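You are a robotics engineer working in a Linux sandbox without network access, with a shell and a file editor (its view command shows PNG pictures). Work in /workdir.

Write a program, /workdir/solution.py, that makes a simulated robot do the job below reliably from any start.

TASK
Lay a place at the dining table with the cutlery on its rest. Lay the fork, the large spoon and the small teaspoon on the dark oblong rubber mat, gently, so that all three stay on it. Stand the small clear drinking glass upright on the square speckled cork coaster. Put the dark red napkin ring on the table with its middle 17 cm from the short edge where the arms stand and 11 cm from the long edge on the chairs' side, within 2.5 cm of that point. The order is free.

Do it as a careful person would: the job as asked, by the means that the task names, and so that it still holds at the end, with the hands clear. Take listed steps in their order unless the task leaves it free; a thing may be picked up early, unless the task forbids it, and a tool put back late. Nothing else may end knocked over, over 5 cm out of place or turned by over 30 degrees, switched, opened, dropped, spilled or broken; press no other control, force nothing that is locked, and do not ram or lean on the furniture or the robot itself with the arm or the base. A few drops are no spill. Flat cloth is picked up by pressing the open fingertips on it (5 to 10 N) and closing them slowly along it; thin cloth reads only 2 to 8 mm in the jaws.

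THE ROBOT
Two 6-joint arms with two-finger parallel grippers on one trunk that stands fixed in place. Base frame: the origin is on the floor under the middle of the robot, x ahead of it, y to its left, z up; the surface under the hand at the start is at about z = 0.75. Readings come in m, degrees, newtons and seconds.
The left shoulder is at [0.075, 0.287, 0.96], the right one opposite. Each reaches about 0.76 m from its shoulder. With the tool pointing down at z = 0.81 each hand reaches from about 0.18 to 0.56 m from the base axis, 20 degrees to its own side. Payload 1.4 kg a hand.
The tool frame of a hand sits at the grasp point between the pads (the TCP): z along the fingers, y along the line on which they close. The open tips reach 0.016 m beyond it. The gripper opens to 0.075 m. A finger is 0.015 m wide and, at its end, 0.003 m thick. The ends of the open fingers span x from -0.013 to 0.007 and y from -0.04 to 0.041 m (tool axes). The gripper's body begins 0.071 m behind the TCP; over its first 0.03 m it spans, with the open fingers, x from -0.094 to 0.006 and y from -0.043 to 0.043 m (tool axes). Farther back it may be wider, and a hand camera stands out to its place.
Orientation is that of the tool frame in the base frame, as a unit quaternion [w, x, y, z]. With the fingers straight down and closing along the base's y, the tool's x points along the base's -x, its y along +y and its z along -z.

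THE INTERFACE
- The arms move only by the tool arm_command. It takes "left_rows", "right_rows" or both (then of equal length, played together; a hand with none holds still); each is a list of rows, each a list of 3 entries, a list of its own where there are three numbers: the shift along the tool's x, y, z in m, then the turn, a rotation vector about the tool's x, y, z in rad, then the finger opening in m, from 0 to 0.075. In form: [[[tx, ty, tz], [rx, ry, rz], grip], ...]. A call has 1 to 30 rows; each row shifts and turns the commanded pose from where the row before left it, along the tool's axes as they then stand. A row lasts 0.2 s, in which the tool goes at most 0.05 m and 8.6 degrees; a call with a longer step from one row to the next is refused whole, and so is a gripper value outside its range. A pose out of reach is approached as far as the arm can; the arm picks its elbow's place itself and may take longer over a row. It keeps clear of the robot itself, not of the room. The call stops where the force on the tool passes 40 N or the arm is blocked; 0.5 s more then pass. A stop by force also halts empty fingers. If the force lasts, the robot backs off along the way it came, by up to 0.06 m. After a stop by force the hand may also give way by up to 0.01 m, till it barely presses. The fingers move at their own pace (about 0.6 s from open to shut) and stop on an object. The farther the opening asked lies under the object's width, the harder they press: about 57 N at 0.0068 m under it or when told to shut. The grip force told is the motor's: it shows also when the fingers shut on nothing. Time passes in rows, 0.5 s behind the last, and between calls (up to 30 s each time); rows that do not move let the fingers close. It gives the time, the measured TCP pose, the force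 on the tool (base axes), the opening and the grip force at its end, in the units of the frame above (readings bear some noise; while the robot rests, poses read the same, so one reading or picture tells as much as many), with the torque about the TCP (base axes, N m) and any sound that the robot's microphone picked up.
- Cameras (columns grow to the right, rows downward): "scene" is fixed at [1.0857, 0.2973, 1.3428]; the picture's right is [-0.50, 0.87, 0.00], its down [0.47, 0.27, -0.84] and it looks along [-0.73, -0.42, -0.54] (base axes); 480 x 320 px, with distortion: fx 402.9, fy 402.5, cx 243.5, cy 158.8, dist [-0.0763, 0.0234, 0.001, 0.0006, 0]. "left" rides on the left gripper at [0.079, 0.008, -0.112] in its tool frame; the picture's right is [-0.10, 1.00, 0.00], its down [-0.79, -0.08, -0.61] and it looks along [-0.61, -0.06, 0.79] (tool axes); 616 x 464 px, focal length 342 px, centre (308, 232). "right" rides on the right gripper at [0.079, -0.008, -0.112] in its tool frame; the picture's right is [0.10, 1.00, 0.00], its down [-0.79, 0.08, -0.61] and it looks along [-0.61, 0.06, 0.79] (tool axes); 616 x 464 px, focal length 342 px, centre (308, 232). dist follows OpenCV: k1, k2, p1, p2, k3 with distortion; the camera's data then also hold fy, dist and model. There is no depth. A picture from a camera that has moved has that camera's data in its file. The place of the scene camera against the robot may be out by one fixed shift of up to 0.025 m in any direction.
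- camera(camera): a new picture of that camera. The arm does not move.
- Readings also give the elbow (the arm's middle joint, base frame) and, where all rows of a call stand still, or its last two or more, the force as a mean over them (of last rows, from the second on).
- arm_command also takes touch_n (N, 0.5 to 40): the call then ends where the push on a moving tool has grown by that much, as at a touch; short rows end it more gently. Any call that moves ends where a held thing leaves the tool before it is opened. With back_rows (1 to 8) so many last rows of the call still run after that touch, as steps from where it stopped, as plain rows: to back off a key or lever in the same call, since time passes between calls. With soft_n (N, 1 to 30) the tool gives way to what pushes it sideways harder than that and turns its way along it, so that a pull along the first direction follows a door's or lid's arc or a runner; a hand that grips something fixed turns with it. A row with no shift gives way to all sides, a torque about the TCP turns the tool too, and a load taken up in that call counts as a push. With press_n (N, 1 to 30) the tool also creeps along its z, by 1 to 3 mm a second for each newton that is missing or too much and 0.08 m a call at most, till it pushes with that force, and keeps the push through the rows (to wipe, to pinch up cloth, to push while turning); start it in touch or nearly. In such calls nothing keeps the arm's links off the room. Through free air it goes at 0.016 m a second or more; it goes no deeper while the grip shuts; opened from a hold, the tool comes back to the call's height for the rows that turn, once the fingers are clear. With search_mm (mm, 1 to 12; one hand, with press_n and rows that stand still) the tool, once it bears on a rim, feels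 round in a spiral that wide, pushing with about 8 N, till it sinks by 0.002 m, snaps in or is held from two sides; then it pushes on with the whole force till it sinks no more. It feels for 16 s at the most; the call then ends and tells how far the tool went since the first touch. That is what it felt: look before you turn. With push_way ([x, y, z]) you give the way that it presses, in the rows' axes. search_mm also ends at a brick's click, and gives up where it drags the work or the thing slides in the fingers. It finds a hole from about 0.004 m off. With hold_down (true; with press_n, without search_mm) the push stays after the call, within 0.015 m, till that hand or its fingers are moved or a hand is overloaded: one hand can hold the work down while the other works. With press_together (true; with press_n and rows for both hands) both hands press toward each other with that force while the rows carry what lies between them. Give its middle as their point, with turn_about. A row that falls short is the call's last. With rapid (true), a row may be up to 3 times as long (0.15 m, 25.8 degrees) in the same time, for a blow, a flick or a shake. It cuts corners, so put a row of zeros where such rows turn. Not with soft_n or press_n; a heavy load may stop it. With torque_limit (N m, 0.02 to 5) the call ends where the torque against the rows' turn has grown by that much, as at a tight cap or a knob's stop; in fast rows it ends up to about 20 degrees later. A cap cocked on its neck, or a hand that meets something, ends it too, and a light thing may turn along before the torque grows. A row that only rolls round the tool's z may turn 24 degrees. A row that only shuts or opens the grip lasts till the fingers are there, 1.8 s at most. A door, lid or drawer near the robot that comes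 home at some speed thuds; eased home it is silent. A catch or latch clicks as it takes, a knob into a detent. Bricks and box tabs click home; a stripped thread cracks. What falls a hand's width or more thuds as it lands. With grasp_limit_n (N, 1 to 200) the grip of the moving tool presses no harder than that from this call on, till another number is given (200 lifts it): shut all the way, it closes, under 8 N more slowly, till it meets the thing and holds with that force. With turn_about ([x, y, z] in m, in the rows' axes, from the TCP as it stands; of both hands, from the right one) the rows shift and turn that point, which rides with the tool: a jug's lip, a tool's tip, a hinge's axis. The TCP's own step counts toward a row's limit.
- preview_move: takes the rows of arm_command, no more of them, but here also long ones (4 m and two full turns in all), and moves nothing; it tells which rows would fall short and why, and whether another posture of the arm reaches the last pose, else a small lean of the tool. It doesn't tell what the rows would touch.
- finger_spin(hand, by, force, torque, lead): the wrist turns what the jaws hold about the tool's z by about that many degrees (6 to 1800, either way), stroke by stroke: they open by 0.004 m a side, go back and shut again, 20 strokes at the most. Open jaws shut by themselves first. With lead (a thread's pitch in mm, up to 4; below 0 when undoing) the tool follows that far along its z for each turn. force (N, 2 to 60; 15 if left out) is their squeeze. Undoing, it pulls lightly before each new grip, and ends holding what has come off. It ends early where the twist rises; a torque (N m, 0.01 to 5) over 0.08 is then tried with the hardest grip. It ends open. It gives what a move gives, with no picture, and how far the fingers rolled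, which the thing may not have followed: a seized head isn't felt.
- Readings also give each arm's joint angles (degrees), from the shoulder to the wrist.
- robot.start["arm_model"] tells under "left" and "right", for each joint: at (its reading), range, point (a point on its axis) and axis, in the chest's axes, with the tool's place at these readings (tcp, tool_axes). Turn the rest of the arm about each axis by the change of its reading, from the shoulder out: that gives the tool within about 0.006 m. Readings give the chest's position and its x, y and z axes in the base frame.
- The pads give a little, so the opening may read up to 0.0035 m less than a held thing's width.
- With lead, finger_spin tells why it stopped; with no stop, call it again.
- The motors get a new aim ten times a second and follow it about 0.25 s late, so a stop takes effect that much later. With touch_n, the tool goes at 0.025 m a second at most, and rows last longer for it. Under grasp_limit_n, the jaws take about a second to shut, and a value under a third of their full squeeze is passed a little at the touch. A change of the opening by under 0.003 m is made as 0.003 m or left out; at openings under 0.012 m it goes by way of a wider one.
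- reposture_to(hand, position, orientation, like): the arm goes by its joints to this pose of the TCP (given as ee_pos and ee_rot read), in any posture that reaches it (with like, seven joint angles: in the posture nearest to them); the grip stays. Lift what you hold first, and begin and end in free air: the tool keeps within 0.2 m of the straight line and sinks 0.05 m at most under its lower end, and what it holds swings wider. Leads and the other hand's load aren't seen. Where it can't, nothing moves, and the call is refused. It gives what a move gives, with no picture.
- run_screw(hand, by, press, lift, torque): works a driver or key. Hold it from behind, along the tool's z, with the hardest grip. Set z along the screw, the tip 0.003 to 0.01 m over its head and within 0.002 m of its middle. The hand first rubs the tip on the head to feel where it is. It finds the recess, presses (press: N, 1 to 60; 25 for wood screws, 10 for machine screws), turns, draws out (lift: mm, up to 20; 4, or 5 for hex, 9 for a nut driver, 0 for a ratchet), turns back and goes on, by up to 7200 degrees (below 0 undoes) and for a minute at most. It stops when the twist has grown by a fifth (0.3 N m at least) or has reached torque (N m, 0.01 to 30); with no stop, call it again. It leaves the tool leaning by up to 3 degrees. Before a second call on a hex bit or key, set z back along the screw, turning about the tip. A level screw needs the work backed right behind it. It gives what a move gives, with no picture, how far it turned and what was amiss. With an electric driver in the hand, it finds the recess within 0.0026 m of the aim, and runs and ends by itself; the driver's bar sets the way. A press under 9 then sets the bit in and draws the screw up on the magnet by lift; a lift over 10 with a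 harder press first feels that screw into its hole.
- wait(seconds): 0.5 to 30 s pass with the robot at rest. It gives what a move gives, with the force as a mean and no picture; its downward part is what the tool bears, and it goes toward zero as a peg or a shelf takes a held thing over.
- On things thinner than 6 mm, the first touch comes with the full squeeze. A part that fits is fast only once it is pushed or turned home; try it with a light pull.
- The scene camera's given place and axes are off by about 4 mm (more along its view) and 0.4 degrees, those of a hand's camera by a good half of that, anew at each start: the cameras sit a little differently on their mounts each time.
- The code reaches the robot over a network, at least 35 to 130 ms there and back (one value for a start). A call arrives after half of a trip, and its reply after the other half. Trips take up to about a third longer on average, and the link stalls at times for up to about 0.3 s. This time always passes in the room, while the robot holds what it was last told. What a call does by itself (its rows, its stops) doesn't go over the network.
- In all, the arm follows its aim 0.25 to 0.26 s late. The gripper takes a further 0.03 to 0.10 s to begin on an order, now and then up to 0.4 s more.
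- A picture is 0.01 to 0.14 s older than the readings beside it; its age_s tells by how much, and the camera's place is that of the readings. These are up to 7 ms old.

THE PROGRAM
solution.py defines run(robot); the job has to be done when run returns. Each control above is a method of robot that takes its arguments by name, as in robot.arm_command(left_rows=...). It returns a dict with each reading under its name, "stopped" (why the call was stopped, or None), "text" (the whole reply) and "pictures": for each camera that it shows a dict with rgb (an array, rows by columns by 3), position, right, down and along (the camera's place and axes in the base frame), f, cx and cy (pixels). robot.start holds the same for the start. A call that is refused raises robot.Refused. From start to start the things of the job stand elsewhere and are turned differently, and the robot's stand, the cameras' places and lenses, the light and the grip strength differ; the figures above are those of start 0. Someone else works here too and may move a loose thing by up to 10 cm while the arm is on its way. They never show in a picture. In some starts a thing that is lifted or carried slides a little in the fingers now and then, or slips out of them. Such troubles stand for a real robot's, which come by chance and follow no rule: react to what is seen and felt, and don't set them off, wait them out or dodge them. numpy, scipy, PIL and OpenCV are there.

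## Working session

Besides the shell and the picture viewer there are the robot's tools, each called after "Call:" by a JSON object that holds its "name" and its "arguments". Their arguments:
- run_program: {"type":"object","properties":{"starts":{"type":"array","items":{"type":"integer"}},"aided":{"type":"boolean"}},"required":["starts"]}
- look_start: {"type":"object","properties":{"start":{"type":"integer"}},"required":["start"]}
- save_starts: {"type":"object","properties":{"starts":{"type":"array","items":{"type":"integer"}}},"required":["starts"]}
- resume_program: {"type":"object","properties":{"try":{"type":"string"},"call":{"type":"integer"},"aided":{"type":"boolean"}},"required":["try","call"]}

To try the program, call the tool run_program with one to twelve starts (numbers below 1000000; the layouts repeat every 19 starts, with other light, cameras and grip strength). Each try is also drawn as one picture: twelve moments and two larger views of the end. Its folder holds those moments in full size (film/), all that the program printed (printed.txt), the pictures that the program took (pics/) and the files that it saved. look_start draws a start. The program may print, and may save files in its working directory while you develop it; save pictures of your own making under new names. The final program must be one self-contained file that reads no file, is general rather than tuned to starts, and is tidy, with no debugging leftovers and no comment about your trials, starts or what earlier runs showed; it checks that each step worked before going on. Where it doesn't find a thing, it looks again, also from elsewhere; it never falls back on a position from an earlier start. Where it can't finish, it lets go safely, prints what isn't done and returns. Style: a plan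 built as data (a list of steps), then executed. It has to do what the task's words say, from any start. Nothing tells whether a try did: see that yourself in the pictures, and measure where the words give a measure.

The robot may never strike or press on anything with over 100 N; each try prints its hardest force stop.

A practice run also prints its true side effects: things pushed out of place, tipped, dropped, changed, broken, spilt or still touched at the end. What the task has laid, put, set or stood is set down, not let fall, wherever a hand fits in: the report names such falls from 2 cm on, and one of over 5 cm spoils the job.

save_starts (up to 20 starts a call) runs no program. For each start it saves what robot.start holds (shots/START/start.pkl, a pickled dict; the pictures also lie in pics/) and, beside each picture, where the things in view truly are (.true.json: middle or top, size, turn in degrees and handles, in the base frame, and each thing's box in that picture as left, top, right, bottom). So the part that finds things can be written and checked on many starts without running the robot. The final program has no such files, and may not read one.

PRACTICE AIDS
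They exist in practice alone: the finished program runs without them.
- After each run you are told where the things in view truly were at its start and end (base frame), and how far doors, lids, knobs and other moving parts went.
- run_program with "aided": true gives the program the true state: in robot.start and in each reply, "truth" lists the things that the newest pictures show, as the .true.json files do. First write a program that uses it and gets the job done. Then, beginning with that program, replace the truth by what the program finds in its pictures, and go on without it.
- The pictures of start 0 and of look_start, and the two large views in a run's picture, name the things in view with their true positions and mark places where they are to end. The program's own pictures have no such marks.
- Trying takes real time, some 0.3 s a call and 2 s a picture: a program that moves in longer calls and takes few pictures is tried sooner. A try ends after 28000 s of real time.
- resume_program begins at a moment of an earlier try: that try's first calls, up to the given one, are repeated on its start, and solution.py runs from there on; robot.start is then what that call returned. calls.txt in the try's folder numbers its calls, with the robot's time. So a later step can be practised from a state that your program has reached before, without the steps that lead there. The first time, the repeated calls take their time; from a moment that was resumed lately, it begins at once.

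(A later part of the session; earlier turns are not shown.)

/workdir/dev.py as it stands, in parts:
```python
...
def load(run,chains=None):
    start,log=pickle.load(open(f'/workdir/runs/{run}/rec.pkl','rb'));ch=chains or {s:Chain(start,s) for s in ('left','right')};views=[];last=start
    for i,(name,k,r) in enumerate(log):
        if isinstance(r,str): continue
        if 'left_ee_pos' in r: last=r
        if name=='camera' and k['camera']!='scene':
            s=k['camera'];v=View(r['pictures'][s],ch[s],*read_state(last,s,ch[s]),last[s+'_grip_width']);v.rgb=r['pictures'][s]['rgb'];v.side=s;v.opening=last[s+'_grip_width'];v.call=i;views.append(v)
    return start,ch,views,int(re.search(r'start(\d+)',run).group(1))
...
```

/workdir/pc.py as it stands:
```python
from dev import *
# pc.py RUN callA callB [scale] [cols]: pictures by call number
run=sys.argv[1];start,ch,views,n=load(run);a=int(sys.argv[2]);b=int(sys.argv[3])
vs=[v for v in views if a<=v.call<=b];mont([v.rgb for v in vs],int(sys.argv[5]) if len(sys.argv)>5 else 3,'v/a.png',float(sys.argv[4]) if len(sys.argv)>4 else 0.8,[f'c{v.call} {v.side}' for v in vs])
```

Call:
{"name": "run_program", "arguments": {"starts": [46,48,49,56,64,70]}}

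```text
start 46: the program ran to its end; ended at 459 s after 387 calls; force stops 0; side effects: none; picture: runs/021_start46/film.png
truly, at the start (base frame, m): table fork middle [0.35, -0.12, 0.752], turned -180.0 degrees; drip mat middle [0.37, -0.02, 0.756], turned 90.0 degrees; table spoon middle [0.35, -0.18, 0.753], turned -180.0 degrees; teaspoon middle [0.4, 0.08, 0.752], turned -180.0 degrees; napkin ring middle [0.45, 0.177, 0.765], turned -136.0 degrees; left table setting top [0.52, -0.13, 0.75], turned 90.0 degrees; juice glass middle [0.541, 0.15, 0.793], turned 40.0 degrees; coaster middle [0.242, 0.132, 0.753], turned 170.0 degrees; vitamin tablet middle [0.29, 0.28, 0.757], turned 0.0 degrees; vitamin tablet middle [0.27, 0.28, 0.757], turned 0.0 degrees; vitamin dish middle [0.27, 0.28, 0.757], turned 0.0 degrees; vitamin tablet middle [0.25, 0.28, 0.757], turned 0.0 degrees; mon lid middle [0.34, 0.377, 0.772], turned to -0.0 degrees (shut 0.0, open 110.0); tue lid middle [0.37, 0.377, 0.772], turned to -0.0 degrees (shut 0.0, open 110.0); wed lid middle [0.4, 0.377, 0.772], turned to -0.0 degrees (shut 0.0, open 110.0); salt shaker middle [0.55, 0.25, 0.792], turned 0.0 degrees
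truly, at the end (base frame, m): table fork middle [0.368, 0.01, 0.764], turned -179.0 degrees; drip mat middle [0.37, -0.02, 0.756], turned 91.0 degrees; table spoon middle [0.364, -0.045, 0.765], turned -179.0 degrees; teaspoon middle [0.397, -0.015, 0.764], turned -180.0 degrees; napkin ring middle [0.362, -0.201, 0.765], turned -155.0 degrees; left table setting top [0.52, -0.13, 0.75], turned 90.0 degrees; juice glass middle [0.239, 0.135, 0.799], turned 35.0 degrees; coaster middle [0.242, 0.132, 0.753], turned 170.0 degrees; vitamin tablet middle [0.27, 0.28, 0.757], turned 0.0 degrees; vitamin tablet middle [0.25, 0.28, 0.757], turned 0.0 degrees; vitamin tablet middle [0.29, 0.28, 0.757], turned 0.0 degrees; vitamin dish middle [0.27, 0.28, 0.757], turned 0.0 degrees; mon lid middle [0.34, 0.377, 0.772], turned to -0.0 degrees (shut 0.0, open 110.0); tue lid middle [0.37, 0.377, 0.772], turned to -0.0 degrees (shut 0.0, open 110.0); wed lid middle [0.4, 0.377, 0.772], turned to -0.0 degrees (shut 0.0, open 110.0); thu lid middle [0.43, 0.377, 0.772], turned to -0.0 degrees (shut 0.0, open 110.0)
truly, parts that move: mon lid turns from 0 (shut) to 110 (open) degrees: -0 at the start, -0 to -0 on the way, -0 at the end; tue lid turns from 0 (shut) to 110 (open) degrees: -0 at the start, -0 to -0 on the way, -0 at the end; wed lid turns from 0 (shut) to 110 (open) degrees: -0 at the start, -0 to -0 on the way, -0 at the end; thu lid turns from 0 (shut) to 110 (open) degrees: -0 at the start, -0 to -0 on the way, -0 at the end; fri lid turns from 0 (shut) to 110 (open) degrees: -0 at the start, -0 to -0 on the way, -0 at the end; sat lid turns from 0 (shut) to 110 (open) degrees: -0 at the start, -0 to -0 on the way, -0 at the end; sun lid turns from 0 (shut) to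 110 (open) degrees: -0 at the start, -0 to -0 on the way, -0 at the end
Trying again: the fork slipped out of the fingers.
Trying again: the spoon slipped out of the fingers.
Trying again: the teaspoon slipped out of the fingers.
Trying again: the ring slipped out of the fingers.
Trying again: the glass slipped out of the fingers.

start 48: the program ran to its end; ended at 657 s after 540 calls; force stops 0; side effects: rubber mat tipped; rubber mat on the floor; rubber mat was pushed out of place; rubber mat is still touched; picture: runs/021_start48/film.png
truly, at the start (base frame, m): table fork middle [0.4, -0.07, 0.752], turned -180.0 degrees; drip mat middle [0.42, 0.03, 0.756], turned 90.0 degrees; table spoon middle [0.4, -0.13, 0.753], turned 180.0 degrees; teaspoon middle [0.529, 0.226, 0.752], turned -175.0 degrees; napkin ring middle [0.414, 0.192, 0.765], turned 8.0 degrees; left table setting top [0.57, -0.08, 0.75], turned 90.0 degrees; juice glass middle [0.607, 0.102, 0.793], turned -21.0 degrees; coaster middle [0.293, 0.191, 0.753], turned -45.0 degrees; vitamin tablet middle [0.34, 0.33, 0.757], turned 0.0 degrees; vitamin tablet middle [0.32, 0.33, 0.757], turned 0.0 degrees; vitamin dish middle [0.32, 0.33, 0.757], turned 0.0 degrees; vitamin tablet middle [0.3, 0.33, 0.757], turned 0.0 degrees; mon lid middle [0.39, 0.426, 0.772], turned to -0.0 degrees (shut 0.0, open 110.0); tue lid middle [0.42, 0.426, 0.772], turned to -0.0 degrees (shut 0.0, open 110.0); salt shaker middle [0.6, 0.3, 0.792], turned 0.0 degrees; wed lid middle [0.45, 0.426, 0.772], turned to -0.0 degrees (shut 0.0, open 110.0)
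truly, at the end (base frame, m): table fork middle [0.2, -0.064, 0.048], turned -70.0 degrees; drip mat middle [0.201, -0.023, 0.091], turned 83.0 degrees; table spoon middle [0.359, -0.173, 0.753], turned -157.0 degrees; teaspoon middle [0.467, 0.096, 0.752], turned 176.0 degrees; napkin ring middle [0.416, -0.182, 0.765], turned 4.0 degrees; left table setting top [0.57, -0.08, 0.75], turned 90.0 degrees; juice glass middle [0.293, 0.187, 0.799], turned -59.0 degrees; coaster middle [0.293, 0.191, 0.753], turned -45.0 degrees; vitamin tablet middle [0.32, 0.33, 0.757], turned 0.0 degrees; vitamin tablet middle [0.3, 0.33, 0.757], turned 0.0 degrees; vitamin dish middle [0.32, 0.33, 0.757], turned 0.0 degrees; vitamin tablet middle [0.34, 0.33, 0.757], turned 0.0 degrees; mon lid middle [0.39, 0.426, 0.772], turned to -0.0 degrees (shut 0.0, open 110.0); tue lid middle [0.42, 0.426, 0.772], turned to -0.0 degrees (shut 0.0, open 110.0); wed lid middle [0.45, 0.426, 0.772], turned to -0.0 degrees (shut 0.0, open 110.0); thu lid middle [0.48, 0.426, 0.772], turned to -0.0 degrees (shut 0.0, open 110.0)
truly, parts that move: mon lid turns from 0 (shut) to 110 (open) degrees: -0 at the start, -0 to -0 on the way, -0 at the end; tue lid turns from 0 (shut) to 110 (open) degrees: -0 at the start, -0 to -0 on the way, -0 at the end; wed lid turns from 0 (shut) to 110 (open) degrees: -0 at the start, -0 to -0 on the way, -0 at the end; thu lid turns from 0 (shut) to 110 (open) degrees: -0 at the start, -0 to -0 on the way, -0 at the end; fri lid turns from 0 (shut) to 110 (open) degrees: -0 at the start, -0 to -0 on the way, -0 at the end; sat lid turns from 0 (shut) to 110 (open) degrees: -0 at the start, -0 to -0 on the way, -0 at the end; sun lid turns from 0 (shut) to 110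 (open) degrees: -0 at the start, -0 to -0 on the way, -0 at the end
Trying again: the fork has been moved.
Trying again: the fork slipped out of the fingers.
Trying again: the spoon slipped out of the fingers.
Trying again: the teaspoon slipped out of the fingers.
Trying again: the ring slipped out of the fingers.
Trying again: dropped but still between the fingers.
Trying again: the spoon is not to be seen where it was.
Looking round again: the spoon is not to be seen where it was.
Looking round again: the mat was not found.
Looking round again: the mat was not found.
Looking round again: the mat was not found.
Looking round again: no free way was found for the left arm.
Looking round again: no free way was found for the left arm.
Looking round again: no free way was found for the left arm.
Looking round again: no free way was found for the left arm.
Looking round again: no free way was found for the left arm.
Looking round again: no free way was found for the left arm.
Looking round again: no free way was found for the left arm.
Looking round again: no free way was found for the left arm.
Looking round again: no free way was found for the left arm.
Looking round again: no free way was found for the left arm.
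Not done: the fork on the mat.
Not done: the spoon on the mat.
Not done: the teaspoon on the mat.

start 49: the program ran to its end; ended at 716 s after 568 calls; force stops 0; side effects: none; picture: runs/021_start49/film.png
truly, at the start (base frame, m): table fork middle [0.4, -0.12, 0.752], turned -180.0 degrees; drip mat middle [0.42, -0.02, 0.756], turned 90.0 degrees; table spoon middle [0.4, -0.18, 0.753], turned 180.0 degrees; teaspoon middle [0.37, 0.072, 0.752], turned 4.0 degrees; napkin ring middle [0.526, 0.164, 0.765], turned -145.0 degrees; left table setting top [0.57, -0.13, 0.75], turned 90.0 degrees; juice glass middle [0.607, -0.011, 0.793], turned -50.0 degrees; coaster middle [0.411, 0.167, 0.753], turned 162.0 degrees; vitamin tablet middle [0.34, 0.28, 0.757], turned 0.0 degrees; vitamin tablet middle [0.32, 0.28, 0.757], turned 0.0 degrees; vitamin dish middle [0.32, 0.28, 0.757], turned 0.0 degrees; mon lid middle [0.39, 0.376, 0.772], turned to -0.0 degrees (shut 0.0, open 110.0); tue lid middle [0.42, 0.376, 0.772], turned to -0.0 degrees (shut 0.0, open 110.0); wed lid middle [0.45, 0.376, 0.772], turned to -0.0 degrees (shut 0.0, open 110.0); salt shaker middle [0.6, 0.25, 0.792], turned 0.0 degrees; thu lid middle [0.48, 0.376, 0.772], turned to -0.0 degrees (shut 0.0, open 110.0)
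truly, at the end (base frame, m): table fork middle [0.418, 0.01, 0.764], turned -180.0 degrees; drip mat middle [0.419, -0.021, 0.756], turned 90.0 degrees; table spoon middle [0.401, -0.047, 0.765], turned -179.0 degrees; teaspoon middle [0.413, -0.018, 0.764], turned 0.0 degrees; napkin ring middle [0.417, -0.2, 0.765], turned -155.0 degrees; left table setting top [0.57, -0.13, 0.75], turned 90.0 degrees; juice glass middle [0.41, 0.161, 0.799], turned -102.0 degrees; coaster middle [0.411, 0.167, 0.753], turned 162.0 degrees; vitamin tablet middle [0.3, 0.28, 0.757], turned 0.0 degrees; vitamin tablet middle [0.32, 0.28, 0.757], turned 0.0 degrees; vitamin dish middle [0.32, 0.28, 0.757], turned 0.0 degrees; vitamin tablet middle [0.34, 0.28, 0.757], turned 0.0 degrees; mon lid middle [0.39, 0.376, 0.772], turned to -0.0 degrees (shut 0.0, open 110.0); tue lid middle [0.42, 0.376, 0.772], turned to -0.0 degrees (shut 0.0, open 110.0); wed lid middle [0.45, 0.376, 0.772], turned to -0.0 degrees (shut 0.0, open 110.0); thu lid middle [0.48, 0.376, 0.772], turned to -0.0 degrees (shut 0.0, open 110.0)
truly, parts that move: mon lid turns from 0 (shut) to 110 (open) degrees: -0 at the start, -0 to -0 on the way, -0 at the end; tue lid turns from 0 (shut) to 110 (open) degrees: -0 at the start, -0 to -0 on the way, -0 at the end; wed lid turns from 0 (shut) to 110 (open) degrees: -0 at the start, -0 to -0 on the way, -0 at the end; thu lid turns from 0 (shut) to 110 (open) degrees: -0 at the start, -0 to -0 on the way, -0 at the end; fri lid turns from 0 (shut) to 110 (open) degrees: -0 at the start, -0 to -0 on the way, -0 at the end; sat lid turns from 0 (shut) to 110 (open) degrees: -0 at the start, -0 to -0 on the way, -0 at the end; sun lid turns from 0 (shut) to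 110 (open) degrees: -0 at the start, -0 to -0 on the way, -0 at the end
Trying again: the fork slipped out of the fingers.
Trying again: the spoon has been moved.
Trying again: the spoon slipped out of the fingers.
Trying again: the teaspoon slipped out of the fingers.
Trying again: the glass slipped out of the fingers.
Looking round again: the glass is not to be seen where it was.
Looking round again: the glass is not to be seen where it was.
Trying again: the ring slipped out of the fingers.
Looking round again: the ring is not to be seen where it was.

start 56: the program ran to its end; ended at 461 s after 380 calls; force stops 0; side effects: none; picture: runs/021_start56/film.png
truly, at the start (base frame, m): table fork middle [0.4, -0.12, 0.752], turned -180.0 degrees; drip mat middle [0.42, -0.02, 0.756], turned 90.0 degrees; table spoon middle [0.4, -0.18, 0.753], turned 180.0 degrees; teaspoon middle [0.45, 0.08, 0.752], turned 180.0 degrees; napkin ring middle [0.4, 0.285, 0.765], turned 8.0 degrees; left table setting top [0.57, -0.13, 0.75], turned 90.0 degrees; juice glass middle [0.578, 0.13, 0.793], turned -161.0 degrees; coaster middle [0.314, 0.169, 0.753], turned 116.0 degrees; vitamin tablet middle [0.3, 0.28, 0.757], turned 0.0 degrees; vitamin tablet middle [0.32, 0.28, 0.757], turned 0.0 degrees; vitamin dish middle [0.32, 0.28, 0.757], turned 0.0 degrees; vitamin tablet middle [0.34, 0.28, 0.757], turned 0.0 degrees; mon lid middle [0.39, 0.376, 0.772], turned to -0.0 degrees (shut 0.0, open 110.0); tue lid middle [0.42, 0.376, 0.772], turned to -0.0 degrees (shut 0.0, open 110.0); wed lid middle [0.45, 0.376, 0.772], turned to -0.0 degrees (shut 0.0, open 110.0); thu lid middle [0.48, 0.376, 0.772], turned to -0.0 degrees (shut 0.0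, open 110.0)
truly, at the end (base frame, m): table fork middle [0.443, -0.001, 0.764], turned -176.0 degrees; drip mat middle [0.42, -0.02, 0.756], turned 90.0 degrees; table spoon middle [0.412, -0.046, 0.765], turned -180.0 degrees; teaspoon middle [0.38, 0.016, 0.764], turned 180.0 degrees; napkin ring middle [0.418, -0.192, 0.765], turned -41.0 degrees; left table setting top [0.57, -0.13, 0.75], turned 90.0 degrees; juice glass middle [0.311, 0.171, 0.799], turned 175.0 degrees; coaster middle [0.314, 0.169, 0.753], turned 116.0 degrees; vitamin tablet middle [0.3, 0.28, 0.757], turned 0.0 degrees; vitamin tablet middle [0.32, 0.28, 0.757], turned 0.0 degrees; vitamin dish middle [0.32, 0.28, 0.757], turned 0.0 degrees; vitamin tablet middle [0.34, 0.28, 0.757], turned 0.0 degrees; mon lid middle [0.39, 0.376, 0.772], turned to -0.0 degrees (shut 0.0, open 110.0); tue lid middle [0.42, 0.376, 0.772], turned to -0.0 degrees (shut 0.0, open 110.0); wed lid middle [0.45, 0.376, 0.772], turned to -0.0 degrees (shut 0.0, open 110.0); thu lid middle [0.48, 0.376, 0.772], turned to -0.0 degrees (shut 0.0, open 110.0)
truly, parts that move: mon lid turns from 0 (shut) to 110 (open) degrees: -0 at the start, -0 to -0 on the way, -0 at the end; tue lid turns from 0 (shut) to 110 (open) degrees: -0 at the start, -0 to -0 on the way, -0 at the end; wed lid turns from 0 (shut) to 110 (open) degrees: -0 at the start, -0 to -0 on the way, -0 at the end; thu lid turns from 0 (shut) to 110 (open) degrees: -0 at the start, -0 to -0 on the way, -0 at the end; fri lid turns from 0 (shut) to 110 (open) degrees: -0 at the start, -0 to -0 on the way, -0 at the end; sat lid turns from 0 (shut) to 110 (open) degrees: -0 at the start, -0 to -0 on the way, -0 at the end; sun lid turns from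 0 (shut) to 110 (open) degrees: -0 at the start, -0 to -0 on the way, -0 at the end
Trying again: the fork slipped out of the fingers.
Trying again: the fork has been moved.
Trying again: the spoon slipped out of the fingers.
Trying again: the ring slipped out of the fingers.
Trying again: the glass slipped out of the fingers.
Trying again: the teaspoon slipped out of the fingers.

start 64: the program ran to its end; ended at 474 s after 388 calls; force stops 0; side effects: none; picture: runs/021_start64/film.png
truly, at the start (base frame, m): table fork middle [0.4, -0.17, 0.752], turned -180.0 degrees; drip mat middle [0.42, -0.07, 0.756], turned 90.0 degrees; table spoon middle [0.4, -0.23, 0.753], turned 180.0 degrees; teaspoon middle [0.475, 0.046, 0.752], turned 9.0 degrees; napkin ring middle [0.414, 0.127, 0.765], turned -106.0 degrees; left table setting top [0.57, -0.18, 0.75], turned 90.0 degrees; juice glass middle [0.498, 0.122, 0.793], turned 77.0 degrees; coaster middle [0.326, 0.119, 0.753], turned 5.0 degrees; vitamin tablet middle [0.32, 0.23, 0.757], turned 0.0 degrees; vitamin tablet middle [0.3, 0.23, 0.757], turned 0.0 degrees; vitamin tablet middle [0.34, 0.23, 0.757], turned 0.0 degrees; vitamin dish middle [0.32, 0.23, 0.757], turned 0.0 degrees; mon lid middle [0.39, 0.326, 0.772], turned to -0.0 degrees (shut 0.0, open 110.0); tue lid middle [0.42, 0.326, 0.772], turned to -0.0 degrees (shut 0.0, open 110.0); wed lid middle [0.45, 0.326, 0.772], turned to -0.0 degrees (shut 0.0, open 110.0); thu lid middle [0.48, 0.326, 0.772], turned to -0.0 degrees (shut 0.0, open 110.0)
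truly, at the end (base frame, m): table fork middle [0.418, -0.039, 0.764], turned -180.0 degrees; drip mat middle [0.42, -0.07, 0.756], turned 90.0 degrees; table spoon middle [0.402, -0.099, 0.765], turned -179.0 degrees; teaspoon middle [0.411, -0.066, 0.764], turned 0.0 degrees; napkin ring middle [0.416, -0.247, 0.765], turned -103.0 degrees; left table setting top [0.57, -0.18, 0.75], turned 90.0 degrees; juice glass middle [0.326, 0.12, 0.799], turned 67.0 degrees; coaster middle [0.326, 0.119, 0.753], turned 5.0 degrees; vitamin tablet middle [0.3, 0.23, 0.757], turned 0.0 degrees; vitamin tablet middle [0.32, 0.23, 0.757], turned 0.0 degrees; vitamin dish middle [0.32, 0.23, 0.757], turned 0.0 degrees; mon lid middle [0.39, 0.326, 0.772], turned to -0.0 degrees (shut 0.0, open 110.0); vitamin tablet middle [0.34, 0.23, 0.757], turned 0.0 degrees; tue lid middle [0.42, 0.326, 0.772], turned to -0.0 degrees (shut 0.0, open 110.0); wed lid middle [0.45, 0.326, 0.772], turned to -0.0 degrees (shut 0.0, open 110.0); thu lid middle [0.48, 0.326, 0.772], turned to -0.0 degrees (shut 0.0, open 110.0)
truly, parts that move: mon lid turns from 0 (shut) to 110 (open) degrees: -0 at the start, -0 to -0 on the way, -0 at the end; tue lid turns from 0 (shut) to 110 (open) degrees: -0 at the start, -0 to -0 on the way, -0 at the end; wed lid turns from 0 (shut) to 110 (open) degrees: -0 at the start, -0 to -0 on the way, -0 at the end; thu lid turns from 0 (shut) to 110 (open) degrees: -0 at the start, -0 to -0 on the way, -0 at the end; fri lid turns from 0 (shut) to 110 (open) degrees: -0 at the start, -0 to -0 on the way, -0 at the end; sat lid turns from 0 (shut) to 110 (open) degrees: -0 at the start, -0 to -0 on the way, -0 at the end; sun lid turns from 0 (shut) to 110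 (open) degrees: -0 at the start, -0 to -0 on the way, -0 at the end
Trying again: the fork has been moved.
Trying again: the fork slipped out of the fingers.
Trying again: the spoon slipped out of the fingers.
Trying again: the ring slipped out of the fingers.
Trying again: dropped but still between the fingers.
Trying again: the teaspoon slipped out of the fingers.

start 70: the program ran to its end; ended at 1045 s after 789 calls; force stops 0; side effects: none; picture: runs/021_start70/film.png
truly, at the start (base frame, m): table fork middle [0.4, -0.07, 0.752], turned -180.0 degrees; drip mat middle [0.42, 0.03, 0.756], turned 90.0 degrees; table spoon middle [0.4, -0.13, 0.753], turned -180.0 degrees; teaspoon middle [0.489, 0.135, 0.752], turned 9.0 degrees; napkin ring middle [0.476, 0.223, 0.765], turned 168.0 degrees; left table setting top [0.57, -0.08, 0.75], turned 90.0 degrees; juice glass middle [0.701, 0.141, 0.793], turned -76.0 degrees; coaster middle [0.329, 0.221, 0.753], turned -72.0 degrees; vitamin tablet middle [0.32, 0.33, 0.757], turned 0.0 degrees; vitamin tablet middle [0.34, 0.33, 0.757], turned 0.0 degrees; vitamin tablet middle [0.3, 0.33, 0.757], turned 0.0 degrees; vitamin dish middle [0.32, 0.33, 0.757], turned 0.0 degrees; mon lid middle [0.39, 0.427, 0.772], turned to -0.0 degrees (shut 0.0, open 110.0); tue lid middle [0.42, 0.427, 0.772], turned to -0.0 degrees (shut 0.0, open 110.0); wed lid middle [0.45, 0.427, 0.772], turned to -0.0 degrees (shut 0.0, open 110.0); thu lid middle [0.48, 0.427, 0.772], turned to -0.0 degrees (shut 0.0, open 110.0)
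truly, at the end (base frame, m): table fork middle [0.419, 0.061, 0.764], turned 178.0 degrees; drip mat middle [0.42, 0.03, 0.756], turned 88.0 degrees; table spoon middle [0.41, 0.001, 0.765], turned 179.0 degrees; teaspoon middle [0.399, 0.031, 0.764], turned -2.0 degrees; napkin ring middle [0.42, -0.149, 0.765], turned -168.0 degrees; left table setting top [0.57, -0.08, 0.75], turned 90.0 degrees; juice glass middle [0.332, 0.229, 0.799], turned 9.0 degrees; coaster middle [0.329, 0.221, 0.753], turned -72.0 degrees; vitamin tablet middle [0.3, 0.33, 0.757], turned 0.0 degrees; vitamin tablet middle [0.32, 0.33, 0.757], turned 0.0 degrees; vitamin dish middle [0.32, 0.33, 0.757], turned 0.0 degrees; vitamin tablet middle [0.34, 0.33, 0.757], turned 0.0 degrees; mon lid middle [0.39, 0.427, 0.772], turned to -0.0 degrees (shut 0.0, open 110.0); tue lid middle [0.42, 0.427, 0.772], turned to -0.0 degrees (shut 0.0, open 110.0); wed lid middle [0.45, 0.427, 0.772], turned to -0.0 degrees (shut 0.0, open 110.0); thu lid middle [0.48, 0.427, 0.772], turned to -0.0 degrees (shut 0.0, open 110.0)
truly, parts that move: mon lid turns from 0 (shut) to 110 (open) degrees: -0 at the start, -0 to -0 on the way, -0 at the end; tue lid turns from 0 (shut) to 110 (open) degrees: -0 at the start, -0 to -0 on the way, -0 at the end; wed lid turns from 0 (shut) to 110 (open) degrees: -0 at the start, -0 to -0 on the way, -0 at the end; thu lid turns from 0 (shut) to 110 (open) degrees: -0 at the start, -0 to -0 on the way, -0 at the end; fri lid turns from 0 (shut) to 110 (open) degrees: -0 at the start, -0 to -0 on the way, -0 at the end; sat lid turns from 0 (shut) to 110 (open) degrees: -0 at the start, -0 to -0 on the way, -0 at the end; sun lid turns from 0 (shut) to 110 (open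) degrees: -0 at the start, -0 to -0 on the way, -0 at the end
Trying again: the fork slipped out of the fingers.
Trying again: the spoon slipped out of the fingers.
Trying again: the spoon slipped out of the fingers.
Looking round again: the spoon is not to be seen where it was.
Trying again: the teaspoon slipped out of the fingers.
Trying again: the ring slipped out of the fingers.
Trying again: dropped but still between the fingers.
Looking round again: the coaster is not to be seen where it was.
Trying again: the teaspoon was not gripped.
Trying again: the fork was not gripped.
Trying again: the teaspoon was not gripped.
Trying again: the fork was not gripped.
Trying again: the fork was not gripped.
```

```bash
cd /workdir && grep -v "locate .* 1[2-4] " runs/021_start48/dev.txt | awk '/DROPPED ring/{p=1} p' | head -70 | cut -c1-220
```

```text
DROPPED ring 3 [392. 118. 811.] None
!! 167 the ring slipped out of the fingers
  locate ring 1 ['0.02+0.15', '0.11-0.15', '0.11-0.15'] [3.9 7.6]
  locate ring 1 ['0.79-0.15', '0.00+0.15'] [-20.4  64.2]
choose fork ['9.6', '8.5', '14.1', '12.0']
choose spoon ['7.0', '5.4']
choose teaspoon ['11.2', '12.8', '17.1', '16.9']
choose ring ['0.7', '4.2']
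== ring left  yaw -70 tilt 28
travel left 18 top 0.861
  locate ring 1 ['1.00+0.15'] [-0.7 -0.1]
near d[0.8, 0.5, 0.4] r[0.1, 0.1, 0.2] F[-1, 1, 3] w66.0
  locate ring 1 ['1.00+0.15'] [-1.7 -1.1]
near d[0.1, -1.0, -0.2] r[-0.2, 0.0, -0.1] F[3, 2, 0] w66.0
  locate ring 1 ['1.00+0.15'] [ 0.1 -1. ]
near d[-0.2, 0.5, -0.6] r[0.1, 0.2, 0.0] F[2, 2, 0] w66.0
down d[-0.2, 0.5, -0.6] r[0.1, 0.2, 0.0] F[2, 2, 0] w66.0
shut d[-0.5, 0.6, -1.0] r[0.1, 0.2, 0.2] F[-1, 1, 1] w45.9
travel left 70 top 0.797
near d[0.3, -0.4, 2.4] r[-0.1, -0.1, -0.2] F[3, -3, -3] w44.5
down d[1.4, 0.2, 2.0] r[-0.3, -0.4, 0.1] F[-7, 8, 2] w44.5
  locate ring 1 ['1.00+0.15'] [ 0.4 -0.5]
choose fork ['9.6', '8.5', '13.6', '19.3']
choose spoon ['7.0', '5.4']
choose teaspoon ['11.2', '12.8', '15.2', '17.9']
choose glass ['0.8', '5.6']
== glass left  yaw -30 tilt 28
travel left 68 top 0.887
  locate glass 1 ['0.90+0.15'] [ 1.2 -2.5]
near d[-0.3, 0.4, 0.5] r[0.1, 0.0, 0.1] F[9, -3, 0] w74.5
  locate glass 1 ['0.87+0.15'] [ 0.2 -3.1]
near d[-1.4, 0.1, -0.9] r[0.2, 0.5, 0.0] F[-10, 4, 1] w74.5
  locate glass 1 ['0.91+0.15'] [-2.5  0.5]
near d[0.0, 0.8, 1.2] r[0.1, 0.2, 0.1] F[-2, 2, 3] w74.5
down d[0.0, 0.8, 1.2] r[0.1, 0.2, 0.1] F[-2, 2, 3] w74.5
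shut d[2.2, 0.8, 1.8] r[0.0, -0.3, 0.1] F[6, -3, 2] w56.8
DROPPED glass 4 [539. 115. 843.] None
!! 223 dropped but still between the fingers
travel left 74 top 0.842
  locate glass 1 ['0.71+0.15', '0.68-0.15', '0.36-0.15'] [5.2 1.7]
choose fork ['9.6', '8.5', '13.6', '19.3']
choose spoon ['7.0', '5.4']
choose teaspoon ['11.2', '12.8', '15.2', '17.9']
choose glass ['2.0', '8.0']
== glass left  yaw -111 tilt 49
travel left 19 top 0.886
  locate glass 1 ['0.83+0.15'] [-0.  3.]
near d[0.2, -0.4, -0.1] r[-0.1, -0.0, -0.1] F[1, -1, 2] w75.1
  locate glass 1 ['0.73+0.15', '0.73-0.15', '0.46-0.15'] [-2.   0.9]
near d[0.4, -0.5, 0.0] r[0.0, -0.2, -0.1] F[3, -2, 2] w75.1
  locate glass 1 ['0.90+0.15'] [1.9 5.5]
near d[0.4, 0.5, -0.2] r[0.0, -0.0, 0.1] F[1, 1, 1] w75.1
down d[0.4, 0.5, -0.2] r[0.0, -0.0, 0.1] F[1, 1, 1] w75.1
shut d[1.0, -0.7, -1.3] r[-0.4, -0.3, 0.2] F[0, 0, 2] w56.8
travel left 72 top 0.836
  locate coaster 1 ['0.73+0.15', '0.00-0.15', '0.00-0.15'] [-2.3  6.4]
near d[-0.2, 0.3, -0.0] r[0.1, 0.1, -0.1] F[3, 0, -2] w56.8
down d[-2.3, 0.4, -2.3] r[0.2, 1.0, 0.4] F[0, 0, 4] w56.8
  locate coaster 1 ['0.66+0.15', '0.00-0.15', '0.00-0.15'] [-8.3 -3.6]
  locate glass 1 ['0.85+0.15'] [5.1 0.7]
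choose fork ['9.6', '8.5', '13.7', '19.3']
choose spoon ['7.0', '5.4']
choose teaspoon ['11.2', '12.8', '15.2', '17.9']
== spoon right  yaw 1 tilt 0
travel left 78 top 0.980
travel right 64 top 0.980
  locate spoon 1 ['0.47-0.15', '0.00+0.15'] [ -45.4 -119.3]
  locate spoon 1 ['0.39-0.15', '0.36-0.15', '0.05+0.15'] [ 27.3 -82.5]
!! 270 the spoon is not to be seen where it was
  locate spoon 1 ['0.47-0.15', '0.00+0.15'] [ -45.3 -119.3]
```

View /workdir/runs/021_start48/film.png

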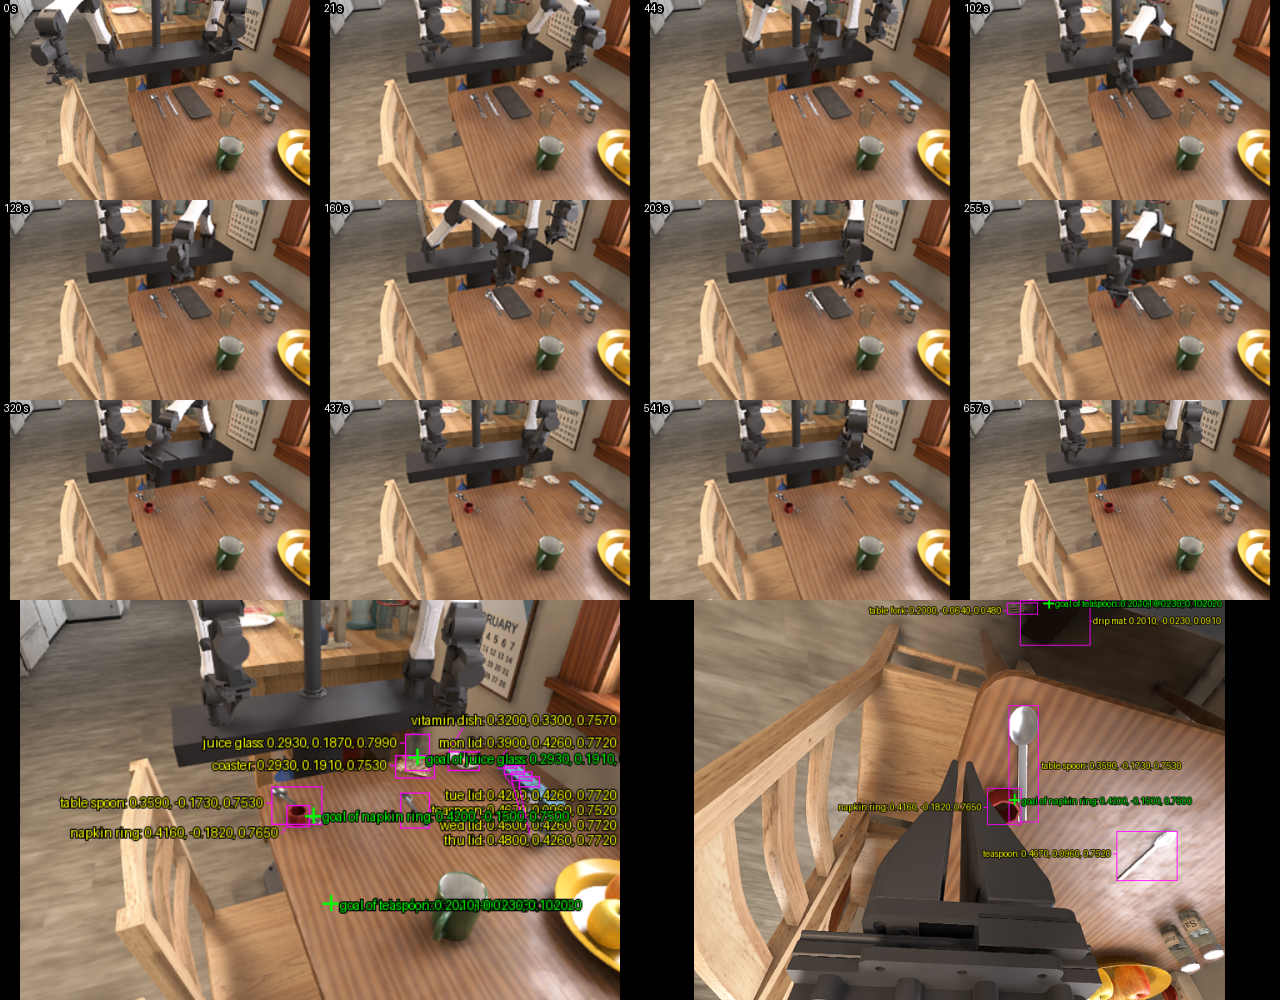

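```bash
cd /workdir && python3 pc.py 021_start48 176 285 0.55 5; grep -v "locate .* 1[2-4] " runs/021_start48/dev.txt | awk '/!! 270/{p=1} p' | head -12 | cut -c1-220; sed -n '186,196p;255,275p' runs/021_start48/calls.txt | tr '\n' ';'
```

```text
!! 270 the spoon is not to be seen where it was
  locate spoon 1 ['0.47-0.15', '0.00+0.15'] [ -45.3 -119.3]
  locate spoon 1 ['0.40-0.15', '0.37-0.15', '0.06+0.15'] [  65.8 -114.8]
!!! 274 the spoon is not to be seen where it was
travel right 64 top 0.980
travel left 15 top 0.989
!!! 330 the mat was not found
travel right 15 top 0.990
travel left 15 top 0.995
!!! 382 the mat was not found
travel right 16 top 0.995
!!! 436 the mat was not found
186 247.8 s arm_command;187 249.7 s arm_command;188 250.0 s preview_move;189 255.0 s arm_command;190 256.7 s arm_command;191 257.5 s arm_command;192 258.3 s arm_command;193 259.1 s arm_command;194 260.0 s arm_command;195 261.9 s arm_command;196 262.9 s arm_command;255 342.8 s camera;256 344.3 s arm_command;257 345.1 s arm_command;258 346.7 s arm_command;259 348.0 s arm_command;260 350.4 s arm_command;261 351.5 s wait;262 351.6 s camera;263 354.6 s preview_move;264 358.6 s arm_command;265 358.8 s preview_move;266 362.3 s arm_command;267 363.4 s wait;268 363.5 s camera;269 365.3 s wait;270 365.4 s camera;271 367.2 s wait;272 367.4 s camera;273 369.2 s wait;274 369.3 s camera;275 370.3 s preview_move;
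```

View /workdir/v/a.png

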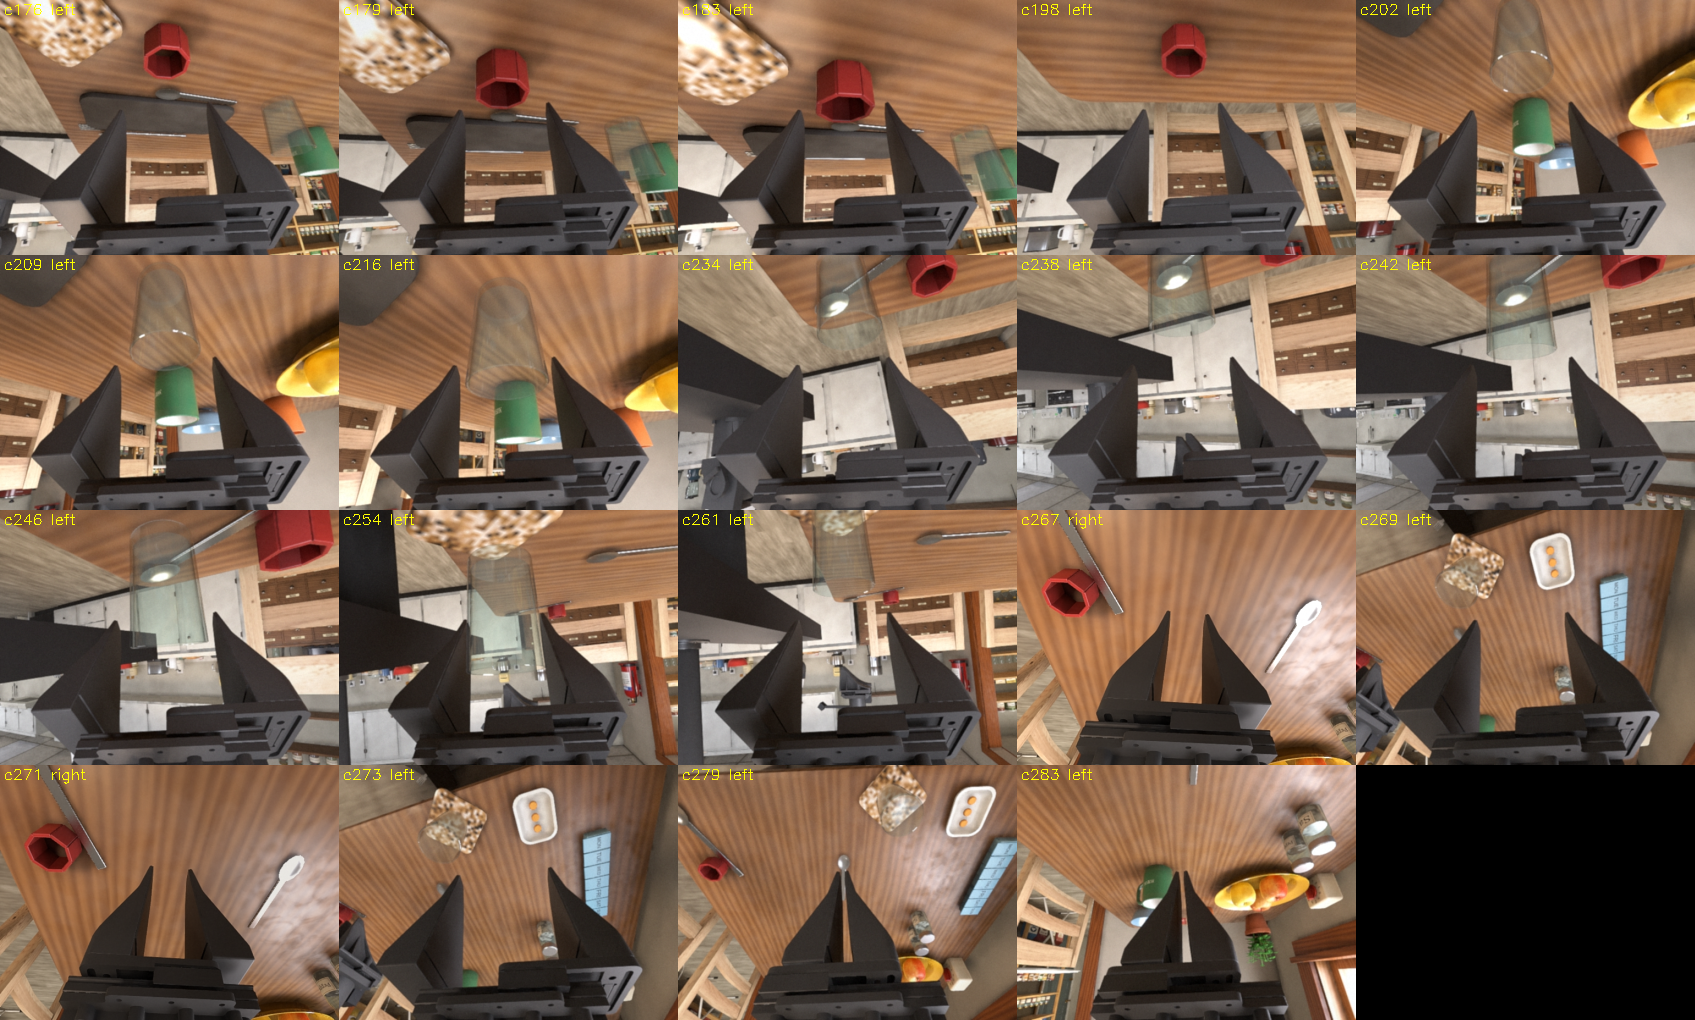

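```bash
cd /workdir && cat > tr.py <<'E'
import pickle,sys,numpy as np
from scipy.spatial.transform import Rotation as R
start,log=pickle.load(open(f'runs/{sys.argv[1]}/rec.pkl','rb'));side=sys.argv[2]
for i in range(int(sys.argv[3]),int(sys.argv[4])+1):
    n,k,r=log[i]
    if isinstance(r,str): print(i,n,'REFUSED',r[:100]);continue
    if side+'_ee_pos' not in r: print(i,n);continue
    ax=R.from_quat(np.roll(r[side+'_ee_rot'],-1)).as_matrix()
    print(i,n,len(k.get(side+'_rows',[])),'t',r['t'],np.round(np.array(r[side+'_ee_pos'])*1000),'tilt %.0f'%np.degrees(np.arcsin(-ax[2,0])),'w %.1f'%(r[side+'_grip_width']*1000),'g',r[side+'_finger_force'],'F',r[side+'_ft_force'],r['stopped'] or '',r.get('sound') or r.get('heard') or '')
E
python3 tr.py 021_start48 left 215 233; python3 tr.py 021_start64 left 0 0 >/dev/null; grep -n -A4 "DROPPED glass" runs/021_start{64,70}/dev.txt | cut -c1-200
```

```text
215 wait 0 t 287.5 [609.  89. 844.] tilt 33 w 74.5 g 0.0 F [-3.5, 2.6, 0.1]  
216 camera
217 arm_command 6 t 289.5 [612.  88. 829.] tilt 33 w 74.5 g 0.3 F [-2.3, 1.7, 2.6]  
218 arm_command 2 t 291.3 [614.  88. 830.] tilt 34 w 56.8 g 24.6 F [6.5, -2.7, 2.3]  
219 arm_command 6 t 293.2 [614.  89. 856.] tilt 34 w 56.8 g 24.6 F [0.3, 0.3, -4.5]  
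220 preview_move
221 arm_command 7 t 295.5 [561. 104. 862.] tilt 35 w 63.9 g 0.3 F [7.2, -2.0, -0.3]  
222 arm_command 2 t 296.9 [560. 104. 861.] tilt 35 w 53.7 g 25.2 F [6.1, -2.5, -0.6]  
223 preview_move
224 arm_command 22 t 302.2 [ 308. -159.  863.] tilt 33 w 53.7 g 25.1 F [-2.1, 5.1, -1.0]  thud, thud, thud
225 arm_command 6 t 304.1 [ 307. -167.  864.] tilt 35 w 53.4 g 24.3 F [1.9, -1.0, 6.1]  
226 arm_command 1 t 305.0 [ 307. -169.  862.] tilt 36 w 53.4 g 23.9 F [1.0, 1.2, 10.4]  
227 arm_command 1 t 305.8 [ 307. -167.  862.] tilt 35 w 53.4 g 23.6 F [-1.5, 5.3, 8.6]  
228 arm_command 1 t 306.6 [ 307. -168.  862.] tilt 35 w 53.4 g 23.0 F [-0.5, 4.4, 8.4]  
229 arm_command 1 t 307.5 [ 307. -168.  862.] tilt 35 w 53.4 g 23.6 F [0.9, 3.3, 9.5]  
230 arm_command 11 t 310.3 [ 308. -183.  866.] tilt 40 w 53.0 g 22.2 F [-0.9, 1.3, 7.2]  
231 arm_command 2 t 311.6 [ 310. -178.  849.] tilt 38 w 68.3 g 0.3 F [0.1, -0.3, 2.6]  
232 arm_command 8 t 313.9 [ 311. -158.  906.] tilt 37 w 68.0 g 0.0 F [1.6, -5.6, -2.2]  
233 wait 0 t 315.0 [ 311. -158.  906.] tilt 37 w 68.0 g 0.1 F [0.1, -2.3, -0.7]  
runs/021_start64/dev.txt:105:DROPPED glass 9 [324. 117. 839.] None
runs/021_start64/dev.txt-106-!! 212 dropped but still between the fingers
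runs/021_start64/dev.txt-107-travel left 22 top 0.863
runs/021_start64/dev.txt-108-near d[-0.8, 0.0, 0.7] r[0.1, 0.1, 0.1] F[-1, 0, -1] w58.1
runs/021_start64/dev.txt-109-down d[-1.7, 1.0, 3.9] r[0.2, 0.4, -0.3] F[2, -1, 5] w58.1
--
runs/021_start70/dev.txt:163:DROPPED glass 5 [630. 147. 833.] None
runs/021_start70/dev.txt-164-!! 345 dropped but still between the fingers
runs/021_start70/dev.txt-165-travel left 97 top 0.848
runs/021_start70/dev.txt-166-  locate glass 1 ['0.65+0.15', '0.68-0.15', '0.00-0.15'] [ -0.9 -15.5]
runs/021_start70/dev.txt-167-choose fork ['9.6', '8.4', '13.6', '17.5']
```

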